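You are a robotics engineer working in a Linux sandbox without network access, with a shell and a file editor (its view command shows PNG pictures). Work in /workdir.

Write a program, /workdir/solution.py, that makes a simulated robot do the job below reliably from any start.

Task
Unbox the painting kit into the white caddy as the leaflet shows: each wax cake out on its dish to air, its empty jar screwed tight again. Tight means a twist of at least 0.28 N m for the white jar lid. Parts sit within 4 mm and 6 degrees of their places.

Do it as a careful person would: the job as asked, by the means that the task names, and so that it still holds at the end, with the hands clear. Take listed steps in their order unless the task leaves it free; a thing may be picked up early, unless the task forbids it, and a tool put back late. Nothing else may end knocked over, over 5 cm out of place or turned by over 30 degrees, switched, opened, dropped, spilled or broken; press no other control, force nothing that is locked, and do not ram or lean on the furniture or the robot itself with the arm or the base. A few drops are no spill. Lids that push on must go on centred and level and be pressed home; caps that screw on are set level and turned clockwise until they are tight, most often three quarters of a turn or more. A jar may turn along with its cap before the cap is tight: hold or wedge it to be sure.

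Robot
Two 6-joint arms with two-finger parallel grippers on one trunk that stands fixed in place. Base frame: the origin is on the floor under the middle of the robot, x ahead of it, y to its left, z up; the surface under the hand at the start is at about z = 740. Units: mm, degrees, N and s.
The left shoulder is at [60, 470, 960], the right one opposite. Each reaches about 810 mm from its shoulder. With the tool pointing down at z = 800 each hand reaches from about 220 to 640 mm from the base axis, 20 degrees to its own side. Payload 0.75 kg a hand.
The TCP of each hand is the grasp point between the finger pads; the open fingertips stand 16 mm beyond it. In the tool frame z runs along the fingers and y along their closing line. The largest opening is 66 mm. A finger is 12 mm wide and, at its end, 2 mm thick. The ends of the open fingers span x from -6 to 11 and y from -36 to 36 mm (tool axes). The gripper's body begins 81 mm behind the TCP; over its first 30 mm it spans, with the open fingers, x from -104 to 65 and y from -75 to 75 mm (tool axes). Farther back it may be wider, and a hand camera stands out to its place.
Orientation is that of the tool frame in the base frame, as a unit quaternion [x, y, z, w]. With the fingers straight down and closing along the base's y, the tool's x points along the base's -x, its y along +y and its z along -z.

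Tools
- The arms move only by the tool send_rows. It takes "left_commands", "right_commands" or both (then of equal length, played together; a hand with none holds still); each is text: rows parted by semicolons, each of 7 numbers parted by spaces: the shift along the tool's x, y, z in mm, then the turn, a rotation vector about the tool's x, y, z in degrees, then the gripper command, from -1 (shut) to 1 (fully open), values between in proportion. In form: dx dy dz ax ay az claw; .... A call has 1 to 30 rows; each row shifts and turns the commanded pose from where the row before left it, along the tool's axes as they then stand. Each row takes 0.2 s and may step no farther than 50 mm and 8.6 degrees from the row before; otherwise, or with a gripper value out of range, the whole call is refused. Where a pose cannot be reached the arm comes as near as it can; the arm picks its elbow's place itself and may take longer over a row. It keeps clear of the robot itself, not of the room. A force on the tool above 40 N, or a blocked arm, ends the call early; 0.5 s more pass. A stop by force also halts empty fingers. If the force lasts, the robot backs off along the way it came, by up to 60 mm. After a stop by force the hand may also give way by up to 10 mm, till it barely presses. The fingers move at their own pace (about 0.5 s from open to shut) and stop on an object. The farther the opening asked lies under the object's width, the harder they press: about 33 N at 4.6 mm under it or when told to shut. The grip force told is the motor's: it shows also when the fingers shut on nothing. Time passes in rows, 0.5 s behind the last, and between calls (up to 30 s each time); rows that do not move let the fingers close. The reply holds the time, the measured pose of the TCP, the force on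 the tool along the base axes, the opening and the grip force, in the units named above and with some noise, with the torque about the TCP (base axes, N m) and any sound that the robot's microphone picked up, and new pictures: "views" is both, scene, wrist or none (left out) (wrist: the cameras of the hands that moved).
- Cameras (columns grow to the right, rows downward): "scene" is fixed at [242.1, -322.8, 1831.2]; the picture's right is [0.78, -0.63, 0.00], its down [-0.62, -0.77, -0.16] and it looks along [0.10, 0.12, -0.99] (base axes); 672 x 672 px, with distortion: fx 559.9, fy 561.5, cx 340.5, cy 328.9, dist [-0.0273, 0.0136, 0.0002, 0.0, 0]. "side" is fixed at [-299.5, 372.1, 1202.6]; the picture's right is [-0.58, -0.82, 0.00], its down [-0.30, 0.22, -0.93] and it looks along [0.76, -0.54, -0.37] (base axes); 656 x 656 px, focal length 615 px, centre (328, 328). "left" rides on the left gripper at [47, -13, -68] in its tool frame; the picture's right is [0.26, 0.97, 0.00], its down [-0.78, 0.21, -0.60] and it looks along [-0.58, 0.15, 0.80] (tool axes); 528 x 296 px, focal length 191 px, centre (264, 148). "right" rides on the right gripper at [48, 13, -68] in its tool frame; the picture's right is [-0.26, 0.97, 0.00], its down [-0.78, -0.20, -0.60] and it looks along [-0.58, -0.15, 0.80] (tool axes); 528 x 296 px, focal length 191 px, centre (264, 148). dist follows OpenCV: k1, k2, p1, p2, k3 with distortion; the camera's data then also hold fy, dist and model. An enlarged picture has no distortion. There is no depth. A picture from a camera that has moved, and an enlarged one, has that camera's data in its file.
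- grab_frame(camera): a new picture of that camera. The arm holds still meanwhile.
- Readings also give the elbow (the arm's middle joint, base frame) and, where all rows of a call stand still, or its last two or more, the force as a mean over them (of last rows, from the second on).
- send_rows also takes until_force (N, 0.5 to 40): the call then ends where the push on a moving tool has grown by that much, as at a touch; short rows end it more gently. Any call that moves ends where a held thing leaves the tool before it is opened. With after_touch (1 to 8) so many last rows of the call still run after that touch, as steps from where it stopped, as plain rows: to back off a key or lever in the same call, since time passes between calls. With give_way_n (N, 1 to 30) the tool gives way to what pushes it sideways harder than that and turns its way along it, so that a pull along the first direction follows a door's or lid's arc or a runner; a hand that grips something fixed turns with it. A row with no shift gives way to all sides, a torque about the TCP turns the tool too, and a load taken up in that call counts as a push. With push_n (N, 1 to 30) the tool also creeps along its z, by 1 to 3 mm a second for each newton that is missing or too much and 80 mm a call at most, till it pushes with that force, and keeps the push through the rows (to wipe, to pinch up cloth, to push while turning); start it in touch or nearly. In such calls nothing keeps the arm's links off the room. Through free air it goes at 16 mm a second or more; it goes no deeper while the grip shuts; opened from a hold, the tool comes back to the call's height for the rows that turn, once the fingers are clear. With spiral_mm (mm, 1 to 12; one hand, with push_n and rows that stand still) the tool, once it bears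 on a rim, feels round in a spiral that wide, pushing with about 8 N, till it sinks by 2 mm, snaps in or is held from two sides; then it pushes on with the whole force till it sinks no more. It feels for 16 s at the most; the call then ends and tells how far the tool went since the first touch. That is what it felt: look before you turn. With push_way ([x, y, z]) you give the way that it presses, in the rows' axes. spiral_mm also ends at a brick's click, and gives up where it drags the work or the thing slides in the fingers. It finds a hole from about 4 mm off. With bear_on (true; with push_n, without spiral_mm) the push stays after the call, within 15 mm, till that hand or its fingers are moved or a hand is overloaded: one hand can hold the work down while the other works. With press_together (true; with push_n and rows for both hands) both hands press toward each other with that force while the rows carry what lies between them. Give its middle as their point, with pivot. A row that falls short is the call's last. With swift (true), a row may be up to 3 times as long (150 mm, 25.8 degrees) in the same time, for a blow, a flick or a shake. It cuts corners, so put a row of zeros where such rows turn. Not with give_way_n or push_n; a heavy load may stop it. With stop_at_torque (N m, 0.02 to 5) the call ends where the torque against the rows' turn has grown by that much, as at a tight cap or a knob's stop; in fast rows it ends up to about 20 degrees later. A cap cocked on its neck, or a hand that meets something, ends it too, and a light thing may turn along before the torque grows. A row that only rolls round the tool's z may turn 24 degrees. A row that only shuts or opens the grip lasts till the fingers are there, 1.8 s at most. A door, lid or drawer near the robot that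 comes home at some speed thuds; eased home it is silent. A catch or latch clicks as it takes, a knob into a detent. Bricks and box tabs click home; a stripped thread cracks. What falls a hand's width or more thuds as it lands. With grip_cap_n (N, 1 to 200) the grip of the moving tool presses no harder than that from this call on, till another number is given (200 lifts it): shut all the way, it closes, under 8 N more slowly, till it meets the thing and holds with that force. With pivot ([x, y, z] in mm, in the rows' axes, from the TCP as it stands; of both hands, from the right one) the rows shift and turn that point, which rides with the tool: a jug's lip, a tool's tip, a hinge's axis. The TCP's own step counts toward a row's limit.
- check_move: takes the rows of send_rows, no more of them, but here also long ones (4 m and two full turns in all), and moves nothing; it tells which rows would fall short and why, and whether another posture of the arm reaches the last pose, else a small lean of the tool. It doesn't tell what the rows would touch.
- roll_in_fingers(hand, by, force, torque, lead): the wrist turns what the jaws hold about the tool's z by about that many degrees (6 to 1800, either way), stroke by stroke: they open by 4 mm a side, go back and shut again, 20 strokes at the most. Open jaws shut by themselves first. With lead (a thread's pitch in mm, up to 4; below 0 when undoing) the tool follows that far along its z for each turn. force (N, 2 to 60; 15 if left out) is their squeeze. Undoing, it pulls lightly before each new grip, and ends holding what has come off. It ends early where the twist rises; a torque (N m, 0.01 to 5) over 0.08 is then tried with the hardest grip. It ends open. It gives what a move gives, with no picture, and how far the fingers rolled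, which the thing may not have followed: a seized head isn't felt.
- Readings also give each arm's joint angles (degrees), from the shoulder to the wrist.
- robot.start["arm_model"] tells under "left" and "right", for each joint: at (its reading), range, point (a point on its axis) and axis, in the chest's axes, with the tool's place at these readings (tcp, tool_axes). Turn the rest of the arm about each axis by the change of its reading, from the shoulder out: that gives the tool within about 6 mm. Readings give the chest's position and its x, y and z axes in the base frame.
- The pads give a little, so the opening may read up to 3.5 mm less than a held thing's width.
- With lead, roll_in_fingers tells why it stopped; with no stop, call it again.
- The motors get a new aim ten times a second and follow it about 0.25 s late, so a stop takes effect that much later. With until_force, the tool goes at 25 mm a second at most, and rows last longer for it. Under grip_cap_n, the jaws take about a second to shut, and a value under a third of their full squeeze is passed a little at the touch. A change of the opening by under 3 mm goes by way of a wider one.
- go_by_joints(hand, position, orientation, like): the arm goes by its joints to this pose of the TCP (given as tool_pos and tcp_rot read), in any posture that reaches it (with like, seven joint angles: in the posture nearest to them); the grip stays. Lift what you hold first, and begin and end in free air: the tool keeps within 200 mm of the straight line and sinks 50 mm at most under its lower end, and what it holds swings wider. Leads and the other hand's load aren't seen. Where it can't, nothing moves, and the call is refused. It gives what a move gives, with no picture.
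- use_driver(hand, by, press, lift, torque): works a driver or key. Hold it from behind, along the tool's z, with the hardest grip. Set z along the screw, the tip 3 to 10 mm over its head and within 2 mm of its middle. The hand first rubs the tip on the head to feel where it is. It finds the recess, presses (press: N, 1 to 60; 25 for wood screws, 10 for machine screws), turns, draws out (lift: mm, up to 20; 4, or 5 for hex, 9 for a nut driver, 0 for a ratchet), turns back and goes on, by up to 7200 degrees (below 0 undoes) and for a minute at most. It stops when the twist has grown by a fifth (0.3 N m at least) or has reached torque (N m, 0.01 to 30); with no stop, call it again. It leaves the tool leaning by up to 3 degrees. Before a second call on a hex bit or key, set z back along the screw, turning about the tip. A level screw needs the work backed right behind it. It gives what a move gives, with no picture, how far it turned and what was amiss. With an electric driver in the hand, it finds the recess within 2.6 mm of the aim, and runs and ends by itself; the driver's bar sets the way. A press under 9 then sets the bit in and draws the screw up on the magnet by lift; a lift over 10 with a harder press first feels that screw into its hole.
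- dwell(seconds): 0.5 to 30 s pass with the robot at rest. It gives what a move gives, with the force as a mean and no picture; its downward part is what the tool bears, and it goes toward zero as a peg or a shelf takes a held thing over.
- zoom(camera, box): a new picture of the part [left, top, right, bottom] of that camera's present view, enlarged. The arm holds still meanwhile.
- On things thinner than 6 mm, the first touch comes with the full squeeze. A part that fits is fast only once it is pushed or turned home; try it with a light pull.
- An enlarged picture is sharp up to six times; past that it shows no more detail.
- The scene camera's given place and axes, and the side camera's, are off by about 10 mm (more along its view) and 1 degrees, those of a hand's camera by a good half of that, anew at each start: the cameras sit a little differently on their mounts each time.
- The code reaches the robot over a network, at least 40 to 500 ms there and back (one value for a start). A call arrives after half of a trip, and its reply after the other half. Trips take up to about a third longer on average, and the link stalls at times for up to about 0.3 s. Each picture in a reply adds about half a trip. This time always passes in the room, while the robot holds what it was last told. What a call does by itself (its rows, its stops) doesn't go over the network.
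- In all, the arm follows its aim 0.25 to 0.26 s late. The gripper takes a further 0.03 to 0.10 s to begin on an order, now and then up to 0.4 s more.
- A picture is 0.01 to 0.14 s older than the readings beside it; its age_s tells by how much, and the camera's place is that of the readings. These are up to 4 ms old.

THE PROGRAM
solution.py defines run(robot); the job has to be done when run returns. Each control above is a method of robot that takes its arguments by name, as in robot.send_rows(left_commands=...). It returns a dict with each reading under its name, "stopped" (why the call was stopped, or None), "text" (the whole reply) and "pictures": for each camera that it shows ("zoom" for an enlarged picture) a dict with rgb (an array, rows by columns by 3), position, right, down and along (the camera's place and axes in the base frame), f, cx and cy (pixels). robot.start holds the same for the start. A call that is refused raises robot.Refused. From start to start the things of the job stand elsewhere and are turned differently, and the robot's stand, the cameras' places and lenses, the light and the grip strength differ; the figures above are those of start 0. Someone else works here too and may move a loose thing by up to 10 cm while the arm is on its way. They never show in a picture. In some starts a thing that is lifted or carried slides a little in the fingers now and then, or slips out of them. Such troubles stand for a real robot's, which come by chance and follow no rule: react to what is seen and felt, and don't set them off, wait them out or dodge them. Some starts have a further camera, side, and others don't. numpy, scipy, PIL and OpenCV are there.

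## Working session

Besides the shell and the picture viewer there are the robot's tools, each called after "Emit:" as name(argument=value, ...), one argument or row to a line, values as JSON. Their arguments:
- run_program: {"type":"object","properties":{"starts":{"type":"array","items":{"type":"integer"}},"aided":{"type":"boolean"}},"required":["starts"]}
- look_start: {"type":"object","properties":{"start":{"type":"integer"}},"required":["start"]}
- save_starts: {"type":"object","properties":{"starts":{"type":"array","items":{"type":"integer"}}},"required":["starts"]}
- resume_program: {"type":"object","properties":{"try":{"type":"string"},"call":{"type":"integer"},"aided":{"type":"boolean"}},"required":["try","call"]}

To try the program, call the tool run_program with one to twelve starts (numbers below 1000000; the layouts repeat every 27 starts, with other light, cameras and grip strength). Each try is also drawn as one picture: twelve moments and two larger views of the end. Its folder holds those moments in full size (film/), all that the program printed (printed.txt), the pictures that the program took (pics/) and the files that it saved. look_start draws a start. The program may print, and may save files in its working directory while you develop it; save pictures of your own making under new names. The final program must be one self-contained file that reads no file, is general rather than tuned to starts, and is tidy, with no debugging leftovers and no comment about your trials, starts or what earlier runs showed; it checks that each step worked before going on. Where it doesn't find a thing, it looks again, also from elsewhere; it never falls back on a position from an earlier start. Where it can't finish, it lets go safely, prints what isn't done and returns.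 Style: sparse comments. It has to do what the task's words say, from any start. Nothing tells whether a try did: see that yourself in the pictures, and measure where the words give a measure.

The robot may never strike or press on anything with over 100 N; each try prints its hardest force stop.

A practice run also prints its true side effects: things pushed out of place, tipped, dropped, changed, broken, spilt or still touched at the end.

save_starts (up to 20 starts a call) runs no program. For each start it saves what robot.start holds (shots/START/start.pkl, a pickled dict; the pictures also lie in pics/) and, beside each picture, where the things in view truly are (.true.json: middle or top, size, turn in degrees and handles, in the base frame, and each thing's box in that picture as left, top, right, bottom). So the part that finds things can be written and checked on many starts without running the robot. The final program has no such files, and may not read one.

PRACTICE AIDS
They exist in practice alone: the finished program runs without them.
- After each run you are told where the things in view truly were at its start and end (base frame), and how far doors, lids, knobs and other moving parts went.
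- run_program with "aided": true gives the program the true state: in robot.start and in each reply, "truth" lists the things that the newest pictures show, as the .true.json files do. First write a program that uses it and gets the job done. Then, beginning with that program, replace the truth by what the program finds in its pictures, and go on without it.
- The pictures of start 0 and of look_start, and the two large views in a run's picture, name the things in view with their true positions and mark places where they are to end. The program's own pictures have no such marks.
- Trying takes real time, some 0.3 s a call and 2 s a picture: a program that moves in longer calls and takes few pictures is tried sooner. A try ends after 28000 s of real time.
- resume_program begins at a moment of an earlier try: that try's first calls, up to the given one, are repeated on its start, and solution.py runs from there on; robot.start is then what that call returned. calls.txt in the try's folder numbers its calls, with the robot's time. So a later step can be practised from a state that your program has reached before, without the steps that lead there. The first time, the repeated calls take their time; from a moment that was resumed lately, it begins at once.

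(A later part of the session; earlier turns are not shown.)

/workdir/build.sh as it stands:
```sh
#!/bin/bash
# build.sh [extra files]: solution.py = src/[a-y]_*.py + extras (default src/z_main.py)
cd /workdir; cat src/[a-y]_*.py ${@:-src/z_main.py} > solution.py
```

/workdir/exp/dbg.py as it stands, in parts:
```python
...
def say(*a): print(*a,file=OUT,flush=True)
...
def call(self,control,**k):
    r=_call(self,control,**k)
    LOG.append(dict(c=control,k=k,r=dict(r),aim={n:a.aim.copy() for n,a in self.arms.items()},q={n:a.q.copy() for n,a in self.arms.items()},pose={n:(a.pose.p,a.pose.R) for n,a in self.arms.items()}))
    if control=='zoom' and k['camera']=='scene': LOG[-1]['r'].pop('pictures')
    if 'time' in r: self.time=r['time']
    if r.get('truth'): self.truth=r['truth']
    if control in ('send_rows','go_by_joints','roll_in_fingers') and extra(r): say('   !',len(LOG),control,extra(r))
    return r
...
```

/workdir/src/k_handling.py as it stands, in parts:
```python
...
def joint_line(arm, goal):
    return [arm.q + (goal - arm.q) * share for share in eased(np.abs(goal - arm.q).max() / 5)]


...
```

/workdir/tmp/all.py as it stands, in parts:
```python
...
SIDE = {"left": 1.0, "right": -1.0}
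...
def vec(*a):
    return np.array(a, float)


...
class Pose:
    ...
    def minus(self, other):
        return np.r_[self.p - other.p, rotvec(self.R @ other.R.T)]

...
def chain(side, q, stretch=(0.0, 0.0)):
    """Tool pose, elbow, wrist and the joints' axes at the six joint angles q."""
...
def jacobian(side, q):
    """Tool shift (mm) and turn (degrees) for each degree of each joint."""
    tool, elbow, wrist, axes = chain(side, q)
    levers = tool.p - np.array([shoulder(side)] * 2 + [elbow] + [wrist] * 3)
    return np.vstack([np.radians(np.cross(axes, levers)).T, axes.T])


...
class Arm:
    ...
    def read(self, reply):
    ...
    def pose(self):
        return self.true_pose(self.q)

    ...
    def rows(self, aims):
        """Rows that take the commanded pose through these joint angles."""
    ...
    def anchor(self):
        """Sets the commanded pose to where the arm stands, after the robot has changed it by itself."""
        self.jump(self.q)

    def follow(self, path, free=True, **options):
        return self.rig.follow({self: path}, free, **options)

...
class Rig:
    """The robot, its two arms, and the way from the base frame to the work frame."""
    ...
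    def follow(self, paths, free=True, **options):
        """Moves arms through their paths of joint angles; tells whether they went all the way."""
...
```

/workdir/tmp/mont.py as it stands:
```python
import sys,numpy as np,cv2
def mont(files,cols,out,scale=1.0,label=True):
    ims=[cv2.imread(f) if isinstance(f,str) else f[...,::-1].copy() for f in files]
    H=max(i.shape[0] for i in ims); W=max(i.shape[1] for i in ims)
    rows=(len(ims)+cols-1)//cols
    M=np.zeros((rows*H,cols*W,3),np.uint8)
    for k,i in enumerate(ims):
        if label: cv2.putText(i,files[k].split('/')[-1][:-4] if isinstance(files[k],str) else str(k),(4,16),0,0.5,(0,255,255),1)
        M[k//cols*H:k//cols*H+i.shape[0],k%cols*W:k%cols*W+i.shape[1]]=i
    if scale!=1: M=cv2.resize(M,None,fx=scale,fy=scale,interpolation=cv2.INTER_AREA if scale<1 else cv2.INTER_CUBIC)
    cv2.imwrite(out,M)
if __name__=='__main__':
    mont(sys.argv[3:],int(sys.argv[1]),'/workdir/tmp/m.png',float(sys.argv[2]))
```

```bash
cd /workdir; cat > tmp/t9.py <<'EOF'
exec(open('/workdir/tmp/lib.py').read())
L=pickle.load(open(sys.argv[1]+'/log.pkl','rb')); a=sys.argv[2]; s=SIDE[a]
for i in range(int(sys.argv[3]),int(sys.argv[4])):
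    e,p=L[i],L[i-1]
    if e['c']!='send_rows': 
        if np.abs(e['q'][a]-p['q'][a]).max()>0.02: print(i+1,e['c'],'drift',e['q'][a]-p['q'][a])
        continue
    n=e['k'][a+'_commands'].count(';')+1
    da=chain(s,e['aim'][a])[0].minus(chain(s,p['aim'][a])[0]); dq=chain(s,e['q'][a])[0].minus(chain(s,p['q'][a])[0])
    print(i+1,f'n{n}','daim',e['aim'][a]-p['aim'][a],'dq',e['q'][a]-p['q'][a],'lead',e['aim'][a]-e['q'][a],'dp',dq[:3],'Fz',e['r'][a+'_ft_force'][2],f"dt {e['r']['time']-p['r'].get('time',0):.1f}")
EOF
python3 tmp/t9.py runs/013_start33 right 245 305
```

```text
246 n30 daim [   7.86   -3.71  -23.6     3.9   -51.02 -104.17] dq [   7.78   -5.65  -22.25    3.32  -50.96 -103.61] lead [ 0.02 -0.59 -0.9   0.27 -0.17 -0.56] dp [161.82 250.12 134.  ] Fz 0.3 dt 6.8
247 n15 daim [  3.4   17.62 -10.08   1.5  -22.39 -45.97] dq [  3.45  18.29 -11.44   1.91 -21.77 -46.57] lead [-0.02 -1.26  0.46 -0.15 -0.78  0.04] dp [ 17.6   99.91 -87.7 ] Fz 1.6 dt 3.6
249 n5 daim [-0.28  0.8   2.59 -1.73 -3.63  1.86] dq [-0.04  0.42  2.59 -2.06 -3.5   1.98] lead [-0.26 -0.89  0.47  0.18 -0.92 -0.08] dp [  0.01  -2.2  -15.7 ] Fz 0.6 dt 405.4
250 n1 daim [-0.01  0.11 -0.18  0.06  0.04  0.04] dq [-0.02  0.03  0.09  0.11 -0.29  0.03] lead [-0.25 -0.81  0.2   0.14 -0.59 -0.07] dp [ 0.07  0.27 -0.4 ] Fz 1.0 dt 0.8
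251 n1 daim [-0.03 -0.48  0.    0.06  0.71  0.03] dq [-0.05 -0.04  0.22 -0.13  0.07  0.36] lead [-0.23 -1.25 -0.02  0.32  0.05 -0.4 ] dp [ 0.03 -1.26 -1.4 ] Fz 0.6 dt 0.8
252 n1 daim [ 0.05 -0.04  0.02  0.01 -0.98 -0.01] dq [-0.01  0.02 -0.04  0.25 -0.05 -0.18] lead [-0.16 -1.3   0.03  0.08 -0.87 -0.23] dp [-0.02  0.28  0.1 ] Fz 0.0 dt 0.9
253 n1 daim [ 0.    0.    0.    0.   -0.04 -0.13] dq [-0.    0.01  0.01 -0.32 -0.13  0.09] lead [-0.16 -1.31  0.02  0.41 -0.78 -0.45] dp [ 0.51 -0.09  0.3 ] Fz 1.0 dt 0.9
254 n1 daim [-0.    0.    0.    0.09 -0.04 -0.18] dq [ 0.   -0.01  0.    0.    0.01 -0.  ] lead [-0.16 -1.3   0.02  0.5  -0.83 -0.62] dp [0.  0.  0.1] Fz 0.1 dt 0.8
255 n1 daim [-0.    0.    0.    0.15 -0.02 -0.15] dq [-0.    0.03  0.1   0.99 -0.43 -1.04] lead [-0.16 -1.33 -0.08 -0.34 -0.42  0.27] dp [-0.9  1.5 -0.3] Fz -0.6 dt 0.8
257 n1 daim [-0.14  0.    0.07 -0.06  0.56  0.16] dq [-0.03 -0.04  0.08 -0.47  0.26  0.44] lead [-0.26 -1.29 -0.09  0.07 -0.12 -0.01] dp [ 0.4  -1.41 -0.6 ] Fz 0.4 dt 411.4
258 n1 daim [ 0.07  0.    0.08 -0.09 -0.76  0.  ] dq [-0.1   0.03 -0.13  0.18  0.13 -0.37] lead [-0.09 -1.31  0.12 -0.2  -1.02  0.36] dp [ 0.81 -0.68  0.21] Fz 1.1 dt 0.9
259 n1 daim [ 0.2   0.    0.    0.19  0.04 -0.06] dq [ 0.05  0.01 -0.08 -0.06  0.04  0.31] lead [ 0.06 -1.32  0.2   0.06 -1.01 -0.01] dp [-0.21  0.48  0.4 ] Fz 0.1 dt 0.9
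260 n1 daim [-0.07  0.    0.    0.16  0.03 -0.01] dq [-0.01  0.02 -0.07  0.2  -0.2  -0.13] lead [-0.   -1.35  0.27  0.02 -0.79  0.12] dp [0.2 0.7 0.7] Fz 1.1 dt 0.8
261 n1 daim [-0.01  0.    0.37 -0.   -0.28 -0.13] dq [-0.02  0.01  0.11  0.09 -0.42 -0.14] lead [ 0.01 -1.36  0.54 -0.07 -0.65  0.13] dp [0.21 0.51 0.1 ] Fz 0.2 dt 0.8
262 n1 daim [ 0.1  -0.    0.16 -0.44  0.03  0.38] dq [ 0.02  0.01  0.44 -0.09 -0.28  0.07] lead [ 0.09 -1.38  0.26 -0.43 -0.34  0.44] dp [-0.89 -0.5  -2.8 ] Fz -0.2 dt 0.8
263 n5 daim [ 0.05  1.23 -0.07 -0.73 -0.91  0.77] dq [-0.01  0.35  0.54 -0.39 -0.75  0.49] lead [ 0.15 -0.49 -0.34 -0.77 -0.5   0.73] dp [-0.52 -0.81 -6.5 ] Fz 1.8 dt 1.7
264 n6 daim [-0.01  0.84 -0.26 -0.42 -0.93  0.46] dq [ 0.1   0.59 -0.07 -1.8  -1.09  1.89] lead [ 0.05 -0.25 -0.53  0.61 -0.35 -0.71] dp [ 1.42  1.03 -3.61] Fz 1.9 dt 1.8
265 n1 daim [-0.07  0.19  0.01  0.12  0.57 -0.22] dq [ 0.    0.24  0.17  0.78 -0.06 -1.13] lead [-0.02 -0.3  -0.68 -0.05  0.28  0.2 ] dp [-1.54 -0.04 -4.49] Fz 0.2 dt 0.8
266 n7 daim [-0.26  0.86  0.01 -0.63 -1.61  0.77] dq [-0.1   1.26 -0.39  0.11 -0.66  0.01] lead [-0.18 -0.7  -0.28 -0.78 -0.67  0.96] dp [  0.53  -0.26 -11.4 ] Fz 2.1 dt 2.1
267 n1 daim [0. 0. 0. 0. 0. 0.] dq [-0.06  0.03 -0.12 -0.53 -0.03  0.87] lead [-0.12 -0.73 -0.16 -0.25 -0.64  0.09] dp [ 1.4  -0.61  0.79] Fz 1.5 dt 1.0
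268 n8 daim [ 0.01 -5.36 -0.48  1.92  4.2  -2.03] dq [ 0.01 -3.17 -0.5   1.62  4.03 -2.06] lead [-0.12 -2.92 -0.14  0.05 -0.47  0.12] dp [-0.2  -1.21 33.4 ] Fz -3.4 dt 2.2
270 n22 daim [-33.75  -7.44  14.76  -1.89  22.08  16.66] dq [-33.61  -9.9   15.06  -2.1   21.62  17.03] lead [-0.26 -0.46 -0.45  0.25 -0.01 -0.25] dp [ 102.79 -412.43  -30.19] Fz 0.8 dt 430.7
272 n4 daim [ 0.36  2.11 -0.   -0.37 -2.92  0.57] dq [-0.    2.26 -0.23 -0.31 -2.41  0.68] lead [ 0.11 -0.6  -0.22  0.19 -0.52 -0.37] dp [  3.3   1.5 -19.9] Fz 2.0 dt 432.4
273 n6 daim [ 0.01  1.56  0.58 -0.37 -1.76  0.52] dq [ 0.02  1.66  0.16 -0.06 -1.52  0.18] lead [ 0.09 -0.7   0.2  -0.12 -0.76 -0.03] dp [ -0.71   1.   -17.21] Fz 1.1 dt 1.9
275 n1 daim [0. 0. 0. 0. 0. 0.] dq [ 0.05  0.04 -0.   -0.17 -0.3  -0.02] lead [ 0.05 -0.74  0.21  0.05 -0.46 -0.01] dp [0.81 0.5  0.01] Fz 1.8 dt 435.8
276 n8 daim [-0.01 -4.74 -1.08  0.79  3.75 -1.2 ] dq [ 0.03 -2.68 -0.99  0.55  4.06 -0.96] lead [ 0.01 -2.8   0.11  0.28 -0.76 -0.25] dp [-0.8 -1.2 30. ] Fz -3.1 dt 2.2
277 n11 daim [21.65 -7.19  6.95  0.3   2.65 -0.32] dq [22.07 -9.6   6.84  0.49  2.26 -0.25] lead [-0.4  -0.4   0.22  0.1  -0.37 -0.32] dp [-104.    211.41   56.6 ] Fz 1.3 dt 2.9
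279 n6 daim [-0.36  1.65  1.05 -0.6  -2.82  0.8 ] dq [-0.5   1.69  1.07 -0.42 -2.76  0.39] lead [-0.26 -0.44  0.2  -0.08 -0.43  0.1 ] dp [  3.4   -3.41 -20.8 ] Fz 1.8 dt 443.0
280 n1 daim [ 0.02 -0.46 -0.06  0.07  0.47 -0.14] dq [ 0.01  0.02 -0.02 -0.01  0.13  0.  ] lead [-0.24 -0.92  0.15 -0.   -0.09 -0.04] dp [-0.31 -0.21 -0.3 ] Fz -0.2 dt 0.8
281 n1 daim [ 0.01  0.   -0.02 -0.    0.08 -0.  ] dq [-0.1  -0.02  0.03  0.16  0.05 -0.15] lead [-0.13 -0.9   0.11 -0.16 -0.06  0.1 ] dp [ 0.1  -0.79 -0.1 ] Fz -0.4 dt 0.8
282 n1 daim [-0.28 -0.    0.    0.87 -0.22 -0.83] dq [-0.05  0.01  0.    0.35  0.04 -0.24] lead [-0.36 -0.91  0.1   0.35 -0.33 -0.49] dp [-0.4  0.1 -0.4] Fz 0.0 dt 0.8
284 n6 daim [ 0.35  1.14  0.68 -1.2  -1.52  1.41] dq [-0.07  0.46  0.47 -0.56 -1.38  0.57] lead [ 0.06 -0.23  0.32 -0.29 -0.47  0.35] dp [ 1.81 -0.3  -5.7 ] Fz 6.0 dt 447.5
285 n1 daim [-0.    0.16  0.11 -0.06 -0.26  0.09] dq [ 0.04  0.04  0.01 -0.1  -0.07  0.15] lead [ 0.01 -0.11  0.42 -0.25 -0.66  0.29] dp [-0.01  0.3  -0.3 ] Fz 7.8 dt 0.8
286 n1 daim [ 0.01 -3.02 -0.87  0.58  1.88 -0.79] dq [ 0.07 -0.01 -1.13  0.47  2.03 -0.45] lead [-0.04 -3.12  0.67 -0.15 -0.82 -0.04] dp [-1.1 -0.   4.3] Fz -3.7 dt 0.8
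287 n1 daim [ 0.03  0.07 -0.5  -0.02  0.62 -0.  ] dq [ 0.03 -0.08 -0.11  0.1   0.27 -0.16] lead [-0.04 -2.98  0.28 -0.27 -0.47  0.12] dp [-0.4  0.2  1.1] Fz -3.9 dt 0.8
289 n6 daim [ 0.09  2.74  1.45 -0.8  -2.48  0.91] dq [ 0.02  0.51  0.48 -1.23 -2.18  0.91] lead [ 0.03 -0.74  1.26  0.17 -0.76  0.12] dp [ 4.1   1.09 -4.8 ] Fz 10.5 dt 452.0
290 n1 daim [-0.   -2.31  0.11  0.14 -0.27  0.09] dq [ 0.02 -0.66  1.05  0.17 -0.42  0.13] lead [-0.   -2.39  0.32  0.14 -0.61  0.08] dp [-2.78 -0.79  0.8 ] Fz -1.4 dt 0.9
291 n1 daim [ 0.01 -0.87 -0.64  0.32  1.66 -0.68] dq [ 0.01 -0.88  0.08  0.27  1.19 -0.22] lead [ 0.   -2.37 -0.4   0.19 -0.13 -0.38] dp [-2.19 -1.59  7.1 ] Fz -3.7 dt 0.8
292 n1 daim [ 0.05  2.34  0.09 -0.12 -0.25  0.16] dq [ 0.13  0.48 -0.09  0.01  0.17 -0.21] lead [-0.08 -0.51 -0.21  0.06 -0.56 -0.02] dp [-1.42  0.59 -4.71] Fz 0.4 dt 0.8
293 n1 daim [-0.31 -0.41 -0.21  0.2  -0.   -0.04] dq [ 0.02  0.02 -0.07 -0.01 -0.02  0.46] lead [-0.4  -0.94 -0.35  0.27 -0.54 -0.51] dp [0.21 0.4  0.3 ] Fz -1.3 dt 0.9
294 n1 daim [-0.03  0.   -0.08  0.   -0.   -0.15] dq [-0.02  0.01 -0.3   0.05  0.28 -0.21] lead [-0.42 -0.94 -0.13  0.23 -0.82 -0.46] dp [0.6 0.1 1.4] Fz -0.8 dt 0.8
295 n1 daim [-0.02  0.    0.05 -0.1  -0.05  0.18] dq [-0.15  0.02 -0.07  0.04  0.06 -0.2 ] lead [-0.29 -0.96 -0.01  0.09 -0.92 -0.08] dp [ 0.9 -1.2  0.2] Fz 0.4 dt 0.9
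296 n1 daim [ 0.33  0.    0.    0.   -0.    0.  ] dq [ 0.03  0.    0.    0.07 -0.07  0.16] lead [ 0.02 -0.96 -0.01  0.02 -0.85 -0.24] dp [-0.1   0.51  0.  ] Fz 0.1 dt 0.9
297 n1 daim [ 0.01  0.    0.    0.   -0.05 -0.31] dq [-0.    0.06 -0.11  0.01 -0.   -0.35] lead [ 0.03 -1.02  0.11  0.01 -0.91 -0.2 ] dp [0.38 0.28 0.1 ] Fz 0.0 dt 0.8
299 n1 daim [ 0.03  0.    0.37 -0.27 -0.33  0.45] dq [-0.01 -0.03  0.08  0.01 -0.35 -0.02] lead [ 0.07 -0.99  0.39 -0.28 -0.89  0.27] dp [0.53 0.52 0.2 ] Fz 0.8 dt 459.8
300 n1 daim [ 0.05 -0.    0.16 -0.16 -0.14  0.21] dq [-0.01  0.01 -0.    0.05 -0.14 -0.01] lead [ 0.14 -1.    0.56 -0.48 -0.9   0.49] dp [0.29 0.3  0.09] Fz 1.2 dt 0.9
301 n1 daim [ 0.06 -0.    0.09 -0.15 -0.02  0.19] dq [ 0.02  0.01  0.03 -0.09 -0.01  0.04] lead [ 0.17 -1.01  0.62 -0.55 -0.9   0.63] dp [-0.09 -0.   -0.2 ] Fz 0.8 dt 0.8
302 n1 daim [ 0.04  0.    0.04 -0.09  0.15  0.15] dq [ 0.06  0.04  0.02 -0.28 -0.01  0.47] lead [ 0.15 -1.04  0.65 -0.36 -0.75  0.31] dp [-0.02 -0.01 -0.3 ] Fz 1.2 dt 0.8
303 n1 daim [-0.11 -0.    0.15  0.09 -0.27 -0.07] dq [ 0.01 -0.02  0.06  0.04 -0.09 -0.07] lead [ 0.04 -1.02  0.75 -0.31 -0.93  0.3 ] dp [-0.1   0.21 -0.  ] Fz 0.9 dt 0.8
304 n1 daim [ 0.   -0.    0.05  0.04  0.16 -0.07] dq [ 0.01  0.05  0.39 -0.1  -0.24  0.13] lead [ 0.03 -1.07  0.41 -0.16 -0.53  0.11] dp [-1.   -0.7  -2.59] Fz 0.9 dt 0.8
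305 n5 daim [ 0.    1.05  0.6  -0.43 -1.36  0.53] dq [ 0.17  0.13  0.67 -1.01 -1.38  0.88] lead [-0.14 -0.15  0.34  0.42 -0.51 -0.24] dp [ 0.8   0.9  -3.11] Fz 5.5 dt 1.7
```

```bash
cd /workdir; cat exp/e5.py; ls runs runs/010*; cat > exp/e9.py <<'EOF'
@guarded
def run(robot):
    rig=Rig(robot); a=rig.arms['right']; a.anchor()
    q0=vec(35,44,71,-16,43,-146); q0[1]-=8
    a.follow(joint_line(a,q0))
    def rep(tag):
        say(tag,'t',rig.time,'aim-q0',a.aim-q0,'lead',a.aim-a.q,'p',a.told.p)
    rep('start')
    for k in range(8): rig.call('send_rows',**a.rows([a.aim])); rep('zero')
    for k in range(3): rig.call('dwell',seconds=1); rep('dwell')
    def go(aim):
        a.aim=aim; pose=chain(a.side,aim)[0]
        rig.call("go_by_joints", hand=a.name, position=pose.p.tolist(), like=np.insert(aim, 2, 0).tolist(),orientation=Rotation.from_matrix(pose.R).as_quat().tolist())
    for k in range(5): go(a.aim); rep('go same')
    d=np.linalg.solve(jacobian(a.side,q0),vec(0,0,-2,0,0,0)); say(d)
    for k in range(12): go(a.aim+d); rep('go down')
    for k in range(3): rig.call('send_rows',**a.rows([a.aim])); rep('zero')
    go(a.aim-18*d); rep('go up')
    for k in range(14): rig.call('send_rows',**a.rows([a.aim+d])); rep('row down')
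    for j in range(6):
        for s in (1,-1):
            for k in range(6): go(a.aim+np.eye(6)[j]*s*(0.2 if j!=1 else 0.5)); rep(f'go j{j} {s}')
EOF
./build.sh exp/dbg.py exp/e9.py
```

```text
def raw(a,aims,opening=None,**k):
    return a.rig.call('send_rows',**{a.name+'_commands':';'.join(a.rows(aims,opening))},**k)
def run(robot):
  try:
    rig=Rig(robot); C=caddy_truth(robot); rig.from_base=Pose(-C); rig.time=0
    L,R=rig.arms['left'],rig.arms['right']
    for a in (L,R): sync(a)
    park(R); a=L
    joint_move(a,reachable(a,tool([-70,100,900],-30,0)))
    def show(tag,q0,a0): say(tag,round(rig.time,1),'cmd',(a.aim-a0).round(2),'q',(a.q-q0).round(2),'lead',(a.aim-a.q).round(2),'F',a.force)
    q0,a0=a.q.copy(),a.aim.copy()
    for i in range(4): raw(a,[a.aim]); show('zero',q0,a0)
    for i in range(2): a.picture(); show('pic',q0,a0); raw(a,[a.aim]); show('zero',q0,a0)
    for i in range(2): a.picture((144,70,384,204)); show('zoom',q0,a0); raw(a,[a.aim]); show('zero',q0,a0)
    for w in (40,66,40,66): raw(a,[a.aim],w); show('grip',q0,a0)
    for i in range(2): rig.call('dwell',seconds=5); show('dwell',q0,a0)
    for j in (2,1):
        q0,a0=a.q.copy(),a.aim.copy()
        for s in (1,-1):
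            for i in range(16): raw(a,[a.aim+s*0.2*np.eye(6)[j]]); show(f'j{j}',q0,a0)
    q0,a0=a.q.copy(),a.aim.copy()
    for s in (1,-1):
        for i in range(12): raw(a,[a.aim+s*0.1*vec(1,0,0,1,1,1)]); show(f'rest',q0,a0)
    q0,a0=a.q.copy(),a.aim.copy()
    for n,d in ((10,2),(10,1),(5,1),(2,1),(1,1),(1,1),(10,-2),(10,-1),(5,-1),(2,-1),(1,-1),(1,-1),(10,2),(10,-2),(10,2),(10,-2)):
        b=a.aim.copy(); raw(a,[b+vec(1,1,1,1,1,1)*d*(k+1)/n for k in range(n)]); show(f'ramp{n},{d}',q0,a0)
  finally: save()
runs:
003_start1
004_start4
005_start2
005_start6
006_start2
006_start6
007_start0
007_start1
007_start3
008_start0
009_start0
010_start0
011_start27
011_start28
012_start29
012_start30
012_start31
012_start32
012_start34
012_start35
012_start36
012_start37
012_start39
012_start42
012_start43
012_start45
013_start27
013_start33

runs/010_start0:
calls.txt
film
film.png
log.pkl
out.txt
pics
printed.txt
solution.py
```

Emit:
run_program(
  starts=[27],
  aided=true,
)

```text
start 27: the program ran to its end; ended at 127 s after 121 calls; force stops 0; side effects: none; picture: runs/014_start27/film.png
truly, at the start (base frame, mm): wax jar middle [391.0, 209.0, 767.0], turned -45.0 degrees; pink wax cake middle [365.0, 175.0, 758.0], turned -90.0 degrees; lilac sorting tray middle [423.0, 80.0, 761.0], turned -116.0 degrees; pink placing pen middle [427.0, -382.0, 778.0], turned 90.0 degrees; pink drill tube middle [551.0, -584.0, 767.0], turned 128.0 degrees; wax jar middle [339.0, 264.0, 754.0], turned -142.0 degrees; blue wax cake middle [365.0, 79.0, 758.0], turned -90.0 degrees; lilac sorting tray middle [521.0, 135.0, 761.0], turned -79.0 degrees; blue placing pen middle [427.0, -492.0, 778.0], turned 90.0 degrees; blue drill tube middle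 [478.0, -346.0, 780.0], turned 7.0 degrees; guarded tweezers middle [427.0, -437.0, 774.0], turned 90.0 degrees; white jar lid middle [391.0, 209.0, 778.0], turned -45.0 degrees; white jar lid middle [339.0, 264.0, 765.0], turned -142.0 degrees; purple kit carton middle [445.0, 127.0, 759.0], turned -90.0 degrees; unboxing project board middle [445.0, -155.0, 744.0], turned -90.0 degrees; white desk caddy middle [470.0, -155.0, 775.0], turned -90.0 degrees
truly, at the end (base frame, mm): wax jar middle [391.0, 209.0, 767.0], turned -45.0 degrees; pink wax cake middle [365.0, 175.0, 758.0], turned -90.0 degrees; lilac sorting tray middle [423.0, 80.0, 761.0], turned -116.0 degrees; pink placing pen middle [427.0, -382.0, 778.0], turned 90.0 degrees; pink drill tube middle [551.0, -584.0, 767.0], turned 128.0 degrees; wax jar middle [339.0, 264.0, 754.0], turned -142.0 degrees; blue wax cake middle [365.0, 79.0, 758.0], turned -90.0 degrees; lilac sorting tray middle [521.0, 135.0, 761.0], turned -79.0 degrees; blue placing pen middle [427.0, -492.0, 778.0], turned 90.0 degrees; blue drill tube middle [478.0, -346.0, 780.0], turned 7.0 degrees; guarded tweezers middle [427.0, -437.0, 774.0], turned 90.0 degrees; white jar lid middle [391.0, 209.0, 778.0], turned -45.0 degrees; white jar lid middle [339.0, 264.0, 765.0], turned -142.0 degrees; white desk caddy middle [470.0, -155.0, 775.0], turned -90.0 degrees; unboxing project board middle [445.0, -155.0, 744.0], turned -90.0 degrees; tool caddy leaflet middle [775.0, -243.0, 873.0], turned -76.0 degrees
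```

```bash
cd /workdir; sed 's/aim-q0 \[[^]]*\]//' runs/014_start27/out.txt | cut -c1-120 | sed 's/  */ /g'
```

```text
start t 11.1 lead [-0.17 -0.5 -0.67 -0.06 -0.45 -0.46] p [ 582.9 -150.1 909.5]
zero t 12.0 lead [-0.18 -0.52 -0.62 -0.07 -0.48 -0.45] p [ 583. -150. 909.6]
zero t 13.0 lead [-0.18 -0.53 -0.6 0.01 -0.44 -0.49] p [ 583.2 -150. 909.7]
zero t 14.0 lead [-0.18 -0.55 -0.58 0.01 -0.44 -0.49] p [ 583.3 -149.9 909.7]
zero t 15.0 lead [-0.17 -0.57 -0.55 0.01 -0.46 -0.48] p [ 583.4 -150. 909.6]
zero t 15.9 lead [-0.17 -0.58 -0.52 0.01 -0.46 -0.48] p [ 583.5 -149.9 909.7]
zero t 16.9 lead [-0.16 -0.58 -0.53 0.01 -0.41 -0.48] p [ 583.6 -149.9 909.7]
zero t 17.8 lead [-0.16 -0.6 -0.51 0.02 -0.4 -0.48] p [ 583.7 -149.9 909.7]
zero t 18.8 lead [-0.17 -0.61 -0.5 0.06 -0.37 -0.49] p [ 583.8 -149.8 909.7]
dwell t 20.5 lead [-0.14 -0.63 -0.48 0.01 -0.33 -0.47] p [ 584. -149.8 909.7]
dwell t 22.3 lead [-0.14 -0.64 -0.46 0.01 -0.33 -0.47] p [ 584.1 -149.8 909.7]
dwell t 24.0 lead [-0.13 -0.68 -0.42 0.01 -0.31 -0.47] p [ 584.3 -149.7 909.6]
go same t 25.0 lead [-0.13 -0.68 -0.42 0.01 -0.31 -0.47] p [ 584.3 -149.7 909.6]
go same t 25.9 lead [-0.13 -0.7 -0.38 0.01 -0.34 -0.46] p [ 584.4 -149.7 909.6]
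go same t 26.9 lead [-0.13 -0.71 -0.38 -0. -0.33 -0.46] p [ 584.4 -149.7 909.5]
go same t 27.8 lead [-0.12 -0.73 -0.35 -0. -0.33 -0.46] p [ 584.5 -149.7 909.5]
go same t 28.7 lead [-0.12 -0.73 -0.35 -0. -0.33 -0.46] p [ 584.5 -149.7 909.5]
[ 0. 0.13 0.17 -0.09 -0.29 0.12]
go down t 29.7 lead [-0.12 -0.61 -0.17 -0.02 -0.44 -0.36] p [ 585. -149.4 909.8]
go down t 30.7 lead [-0.12 -0.5 0.01 -0.09 -0.57 -0.19] p [ 585.4 -149.1 909.9]
go down t 31.6 lead [-0.12 -0.38 0.03 -0.05 -0.52 -0.15] p [ 585.7 -148.9 909.5]
go down t 32.6 lead [-0.11 -0.44 0.13 -0.05 -0.56 -0.13] p [ 586. -148.9 907.4]
go down t 33.5 lead [-0.12 -0.52 0.24 -0.05 -0.56 -0.13] p [ 586.2 -148.5 905.3]
go down t 34.5 lead [-0.12 -0.46 0.14 0.02 -0.49 -0.19] p [ 586.1 -148.7 903.4]
go down t 35.4 lead [-0.1 -0.39 0.01 -0.01 -0.4 -0.11] p [ 585.9 -148.9 901.5]
go down t 36.4 lead [-0.11 -0.45 0.13 -0.01 -0.44 -0.1 ] p [ 586.1 -148.7 899.5]
go down t 37.4 lead [-0.1 -0.37 -0.07 0.03 -0.33 -0.16] p [ 585.7 -149.1 897.3]
go down t 38.4 lead [-0.09 -0.48 0.14 0.04 -0.53 -0.13] p [ 586. -149.2 895.2]
go down t 39.3 lead [-0.09 -0.48 0.24 0.01 -0.65 -0.06] p [ 586. -149.1 893.7]
go down t 40.3 lead [-0.09 -0.48 0.02 0.22 -0.52 -0.38] p [ 585.6 -149.8 890.5]
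zero t 41.3 lead [-0.08 -0.48 -0.04 0.22 -0.48 -0.38] p [ 585.5 -149.9 890.2]
zero t 42.2 lead [-0.07 -0.48 -0.07 0.14 -0.44 -0.36] p [ 585.4 -149.9 890. ]
zero t 43.2 lead [-0.07 -0.49 -0.11 0.14 -0.43 -0.37] p [ 585.3 -150. 889.7]
go up t 44.2 lead [-0.11 -2.18 -0.9 0.26 0.06 -0.44] p [ 582.7 -151.5 903.1]
row down t 45.2 lead [-0.11 -2.03 -0.64 0.12 -0.29 -0.31] p [ 582.8 -151.3 903.8]
row down t 46.1 lead [-0.09 -1.86 -0.43 -0.04 -0.38 -0.17] p [ 583.4 -150.8 904.7]
row down t 47.0 lead [-0.11 -1.72 -0.26 -0.05 -0.54 -0.09] p [ 583.7 -150.5 905.1]
row down t 48.0 lead [-0.09 -1.59 -0.07 -0.07 -0.38 -0.1 ] p [ 584.9 -149.7 906. ]
row down t 49.0 lead [-0.1 -1.43 -0.04 -0.02 -0.3 -0.11] p [ 585.3 -149.4 906.1]
row down t 49.9 lead [-0.08 -1.34 0.22 -0.09 -0.49 -0.09] p [ 585.9 -149.1 906.4]
row down t 50.9 lead [-0.11 -1.16 -0. -0.07 -0.5 -0.14] p [ 585.1 -149.4 904.9]
row down t 52.0 lead [-0.1 -1.01 0.09 -0.08 -0.52 -0.07] p [ 585.5 -149.2 905.1]
row down t 53.0 lead [-0.11 -0.92 -0.03 -0.02 -0.4 -0.13] p [ 585.4 -149.2 903.5]
row down t 54.1 lead [-0.07 -0.78 -0.1 -0.05 -0.39 -0.03] p [ 585.4 -149.6 902.5]
row down t 55.0 lead [-0.08 -0.67 0.06 -0.04 -0.52 -0.06] p [ 585.8 -149.4 902.6]
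row down t 56.0 lead [-0.09 -0.52 -0.01 -0.05 -0.43 -0.06] p [ 585.7 -149.2 901.8]
row down t 56.9 lead [-0.09 -0.42 0.11 -0.05 -0.47 -0.05] p [ 586.1 -148.9 901.7]
row down t 57.9 lead [-0.07 -0.32 -0.08 -0.01 -0.36 -0.1 ] p [ 585.8 -149.3 899.7]
go j0 1 t 58.9 lead [ 0.13 -0.43 -0.37 0.12 0.16 -0.13] p [ 585.8 -149.2 897.4]
go j0 1 t 59.8 lead [ 0.17 -0.41 -0.47 0.07 0.22 -0.08] p [ 584.6 -147.7 897.1]
go j0 1 t 60.8 lead [ 0.16 -0.41 -0.48 0.1 0.2 -0.23] p [ 583.4 -146. 897. ]
go j0 1 t 61.7 lead [ 0.17 -0.45 -0.45 -0.14 -0.17 0.09] p [ 581.3 -144.6 896. ]
go j0 1 t 62.7 lead [ 0.16 -0.44 -0.47 -0.16 -0.15 0.1 ] p [ 580.1 -142.7 896. ]
go j0 1 t 63.6 lead [ 0.25 -0.5 -0.4 -0.3 -0.13 0.2 ] p [ 579.5 -141.3 895.7]
go j0 -1 t 64.6 lead [ 0.03 -0.51 -0.41 -0.39 -0.14 0.37] p [ 579.2 -141. 895.5]
go j0 -1 t 65.6 lead [-0.06 -0.5 -0.44 -0.47 -0.18 0.29] p [ 579.5 -142. 895.3]
go j0 -1 t 66.5 lead [ 0.01 -0.55 -0.4 -0.51 -0.13 0.31] p [ 581.2 -144.2 895.1]
go j0 -1 t 67.4 lead [-0.01 -0.52 -0.41 -0.59 -0.18 0.46] p [ 582. -145.9 895.2]
go j0 -1 t 68.4 lead [-0.19 -0.53 -0.44 0.2 -0.18 -0.16] p [ 583.1 -147.4 895.4]
go j0 -1 t 69.3 lead [-0.05 -0.54 -0.43 -0.38 -0.2 0.46] p [ 584.2 -149.6 895. ]
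go j1 1 t 70.3 lead [-0.02 -0.35 -0.41 -0.24 0.08 0.09] p [ 584.9 -149.6 892.3]
go j1 1 t 71.3 lead [-0.01 -0.26 -0.5 0.35 -0.03 -0.13] p [ 584.8 -151.5 887.5]
go j1 1 t 72.3 lead [-0.01 -0.28 -0.42 0.43 -0.13 -0.3 ] p [ 584.5 -152. 882.4]
go j1 1 t 73.2 lead [-0.02 -0.27 -0.41 0.42 -0.02 -0.38] p [ 584.1 -152. 877.4]
go j1 1 t 74.2 lead [-0.01 -0.27 -0.47 0.52 0.05 -0.61] p [ 583.6 -152.7 871.8]
go j1 1 t 75.2 lead [-0.02 -0.25 -0.5 0.41 0.25 -0.3 ] p [ 583. -152.4 866.7]
go j1 -1 t 76.2 lead [-0.02 -0.81 -0.44 0.35 -0.1 -0.24] p [ 582.4 -153.1 865.9]
go j1 -1 t 77.1 lead [-0. -1.29 -0.48 0.18 -0.16 -0.14] p [ 582. -153.2 865.7]
go j1 -1 t 78.1 lead [-0.02 -1.79 -0.45 0.17 -0.18 -0.21] p [ 582. -153. 865.9]
go j1 -1 t 79.0 lead [-0.03 -2.26 -0.5 0.08 -0.33 -0.18] p [ 581.3 -153.2 865.6]
go j1 -1 t 80.0 lead [-0.02 -2.45 -0.44 -0.09 -0.52 -0.1 ] p [ 581.4 -153. 868.9]
go j1 -1 t 80.9 lead [-0.03 -2.31 -0.38 -0.18 -0.53 -0.09] p [ 582.2 -152.1 876. ]
go j2 1 t 81.9 lead [-0.03 -2.16 -0.21 -0.19 -0.15 -0.11] p [ 583. -151.1 878. ]
go j2 1 t 82.9 lead [-0.04 -2.08 -0.21 -0.16 0.04 -0.07] p [ 582.7 -151.1 877.8]
go j2 1 t 83.9 lead [-0.01 -2.07 -0.1 0.31 -0.09 -0.2 ] p [ 582.9 -152.7 877.4]
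go j2 1 t 84.8 lead [-0.05 -2.03 -0.03 0.46 -0.17 -0.41] p [ 582.3 -153.1 877. ]
go j2 1 t 85.8 lead [-0.05 -1.97 -0.1 0.41 -0.18 -0.35] p [ 581.2 -153.8 875.8]
go j2 1 t 86.7 lead [-0.05 -1.95 -0.17 0.38 -0.03 -0.37] p [ 580.4 -154.1 874.5]
go j2 -1 t 87.7 lead [-0.06 -1.93 -0.38 0.41 -0.14 -0.45] p [ 580.1 -154.3 874.5]
go j2 -1 t 88.6 lead [-0.05 -1.89 -0.56 0.35 -0.15 -0.35] p [ 580.2 -154.3 874.9]
go j2 -1 t 89.6 lead [-0.05 -1.94 -0.49 0.24 -0.45 -0.29] p [ 580.5 -154.1 875.7]
go j2 -1 t 90.5 lead [-0.04 -1.86 -0.73 -0.17 -0.18 0.19] p [ 580.4 -152.9 876.4]
go j2 -1 t 91.5 lead [-0.05 -1.85 -0.64 -0.25 -0.22 0.32] p [ 581.3 -151.9 878.3]
go j2 -1 t 92.4 lead [-0.02 -1.84 -0.81 -0.34 -0.07 0.42] p [ 581.8 -151.6 878.8]
go j3 1 t 93.4 lead [-0.03 -1.81 -0.8 -0.1 -0.05 0.4 ] p [ 581.9 -151.5 879.2]
go j3 1 t 94.4 lead [-0.04 -1.8 -0.73 0.08 -0.07 0.35] p [ 582.1 -151.2 879.8]
go j3 1 t 95.3 lead [-0.04 -1.75 -0.74 0.37 -0.09 -0.21] p [ 582.2 -151.4 880.2]
go j3 1 t 96.3 lead [-0.05 -1.73 -0.76 -0.18 -0.07 -0.01] p [ 581.1 -150.1 879.9]
go j3 1 t 97.3 lead [-0.03 -1.71 -0.73 -0.03 -0.08 0.01] p [ 581.2 -150.1 880.3]
go j3 1 t 98.2 lead [-0.03 -1.68 -0.7 0.17 -0.1 0.02] p [ 581.3 -150. 880.8]
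go j3 -1 t 99.2 lead [-0.04 -1.65 -0.72 0.01 -0.05 0. ] p [ 581.4 -149.9 881.1]
go j3 -1 t 100.1 lead [-0.03 -1.65 -0.65 -0.27 -0.06 0.09] p [ 581.6 -149.7 881.5]
go j3 -1 t 101.1 lead [-0.03 -1.59 -0.68 0.01 -0.07 -0.09] p [ 582.2 -150.6 882.1]
go j3 -1 t 102.0 lead [-0.03 -1.58 -0.67 -0.16 -0.07 -0.1 ] p [ 582.3 -150.6 882.4]
go j3 -1 t 103.0 lead [-0.02 -1.61 -0.57 -0.36 -0.07 -0.09] p [ 582.7 -150.4 882.7]
go j3 -1 t 104.0 lead [-0.06 -1.62 -0.53 -0.19 -0.4 -0.14] p [ 582.5 -151.3 882.6]
go j4 1 t 104.9 lead [-0.06 -1.6 -0.49 -0.16 -0.2 -0.15] p [ 582.7 -151.2 883.1]
go j4 1 t 105.9 lead [-0.02 -1.53 -0.53 -0.21 0.01 -0.12] p [ 582.8 -151.6 883.5]
go j4 1 t 106.8 lead [-0.04 -1.57 -0.47 0.32 0.23 -0.2 ] p [ 583.7 -152.1 883.8]
go j4 1 t 107.8 lead [-0.03 -1.54 -0.46 0.11 0.03 -0.12] p [ 582.7 -152.7 883.5]
go j4 1 t 108.7 lead [-0.03 -1.53 -0.45 0.11 0.22 -0.12] p [ 582.7 -152.7 883.6]
go j4 1 t 109.7 lead [-0.03 -1.5 -0.48 -0.08 0.03 0.02] p [ 581.6 -153.4 883.1]
go j4 -1 t 110.7 lead [-0.02 -1.49 -0.45 -0.26 -0.36 0.17] p [ 581.1 -153.5 883. ]
go j4 -1 t 111.7 lead [-0.02 -1.5 -0.42 -0.23 -0.19 0.2 ] p [ 582. -152.6 883.6]
go j4 -1 t 112.7 lead [-0.02 -1.49 -0.4 -0.23 -0.4 0.21] p [ 582.1 -152.6 883.8]
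go j4 -1 t 113.6 lead [-0.02 -1.48 -0.36 -0.22 -0.38 0.13] p [ 582.7 -151.9 884.6]
go j4 -1 t 114.6 lead [-0.02 -1.48 -0.34 -0.22 -0.58 0.13] p [ 582.8 -151.9 884.7]
go j4 -1 t 115.5 lead [-0.02 -1.46 -0.36 -0.2 -0.46 0.13] p [ 583.4 -151.2 885.3]
go j5 1 t 116.5 lead [-0.02 -1.45 -0.37 -0.2 -0.41 0.33] p [ 583.5 -151.1 885.4]
go j5 1 t 117.5 lead [-0.02 -1.44 -0.36 -0.2 -0.42 0.53] p [ 583.5 -151.1 885.6]
go j5 1 t 118.5 lead [-0.04 -1.38 -0.41 0.12 -0.1 -0.1 ] p [ 584.4 -150.8 886.6]
go j5 1 t 119.4 lead [-0.04 -1.37 -0.44 0.13 -0.05 0.1 ] p [ 584.4 -150.8 886.6]
go j5 1 t 120.4 lead [-0.05 -1.35 -0.45 0.34 -0.06 -0.38] p [ 584.6 -151.1 886.8]
go j5 1 t 121.4 lead [-0.04 -1.33 -0.46 0.41 -0.07 -0.24] p [ 584.7 -151.3 887. ]
go j5 -1 t 122.3 lead [-0.04 -1.33 -0.46 0.41 -0.07 -0.44] p [ 584.7 -151.3 887. ]
go j5 -1 t 123.3 lead [-0.05 -1.32 -0.47 -0. -0.14 0.02] p [ 583.9 -150.7 886.7]
go j5 -1 t 124.3 lead [-0.05 -1.31 -0.45 -0.05 -0.15 -0.15] p [ 583.9 -150.6 886.9]
go j5 -1 t 125.2 lead [-0.05 -1.31 -0.42 -0.07 -0.2 -0.41] p [ 583.9 -150.6 887. ]
go j5 -1 t 126.2 lead [-0.04 -1.3 -0.42 -0.09 -0.21 -0.11] p [ 583.9 -150.7 887.1]
go j5 -1 t 127.1 lead [-0.03 -1.34 -0.36 -0.09 -0.24 -0.3 ] p [ 584.1 -150.7 887. ]
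real 133.97622966766357
```

```bash
cd /workdir; cat > exp/e9.py <<'EOF'
@guarded
def run(robot):
    rig=Rig(robot); a=rig.arms['right']; a.anchor()
    q0=vec(35,44,71,-16,43,-146); q0[1]-=8
    a.follow(joint_line(a,q0))
    def rep(tag,q):
        say(tag,'dq',a.q-q,'lead',a.aim-a.q,'p',a.told.p)
    E=np.eye(6)
    for w in (1.4,3):
      for j,st,n in ((4,0.1,9),(3,0.15,9),(0,0.04,9)):
        for s in (1,-1):
          for k in range(n):
            q=a.q; g=a.aim+E[j]*st*s
            rig.call('send_rows',**a.rows([g+E[5]*w,g])); rep(f'w{w} j{j} {s}',q)
EOF
./build.sh exp/dbg.py exp/e9.py
```

```text
(no output)
```

Emit:
run_program(
  starts=[27],
  aided=true,
)

```text
start 27: the program ran to its end; ended at 137 s after 111 calls; force stops 0; side effects: none; picture: runs/015_start27/film.png
truly, at the start (base frame, mm): wax jar middle [391.0, 209.0, 767.0], turned -45.0 degrees; pink wax cake middle [365.0, 175.0, 758.0], turned -90.0 degrees; lilac sorting tray middle [423.0, 80.0, 761.0], turned -116.0 degrees; pink placing pen middle [427.0, -382.0, 778.0], turned 90.0 degrees; pink drill tube middle [551.0, -584.0, 767.0], turned 128.0 degrees; wax jar middle [339.0, 264.0, 754.0], turned -142.0 degrees; blue wax cake middle [365.0, 79.0, 758.0], turned -90.0 degrees; lilac sorting tray middle [521.0, 135.0, 761.0], turned -79.0 degrees; blue placing pen middle [427.0, -492.0, 778.0], turned 90.0 degrees; blue drill tube middle [478.0, -346.0, 780.0], turned 7.0 degrees; guarded tweezers middle [427.0, -437.0, 774.0], turned 90.0 degrees; white jar lid middle [391.0, 209.0, 778.0], turned -45.0 degrees; white jar lid middle [339.0, 264.0, 765.0], turned -142.0 degrees; purple kit carton middle [445.0, 127.0, 759.0], turned -90.0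 degrees; unboxing project board middle [445.0, -155.0, 744.0], turned -90.0 degrees; white desk caddy middle [470.0, -155.0, 775.0], turned -90.0 degrees
truly, at the end (base frame, mm): wax jar middle [391.0, 209.0, 767.0], turned -45.0 degrees; pink wax cake middle [365.0, 175.0, 758.0], turned -90.0 degrees; lilac sorting tray middle [423.0, 80.0, 761.0], turned -116.0 degrees; pink placing pen middle [427.0, -382.0, 778.0], turned 90.0 degrees; pink drill tube middle [551.0, -584.0, 767.0], turned 128.0 degrees; wax jar middle [339.0, 264.0, 754.0], turned -142.0 degrees; blue wax cake middle [365.0, 79.0, 758.0], turned -90.0 degrees; lilac sorting tray middle [521.0, 135.0, 761.0], turned -79.0 degrees; blue placing pen middle [427.0, -492.0, 778.0], turned 90.0 degrees; blue drill tube middle [478.0, -346.0, 780.0], turned 7.0 degrees; guarded tweezers middle [427.0, -437.0, 774.0], turned 90.0 degrees; white jar lid middle [391.0, 209.0, 778.0], turned -45.0 degrees; white jar lid middle [339.0, 264.0, 765.0], turned -142.0 degrees; white desk caddy middle [470.0, -155.0, 775.0], turned -90.0 degrees; unboxing project board middle [445.0, -155.0, 744.0], turned -90.0 degrees; tool caddy leaflet middle [775.0, -243.0, 873.0], turned -76.0 degrees
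```

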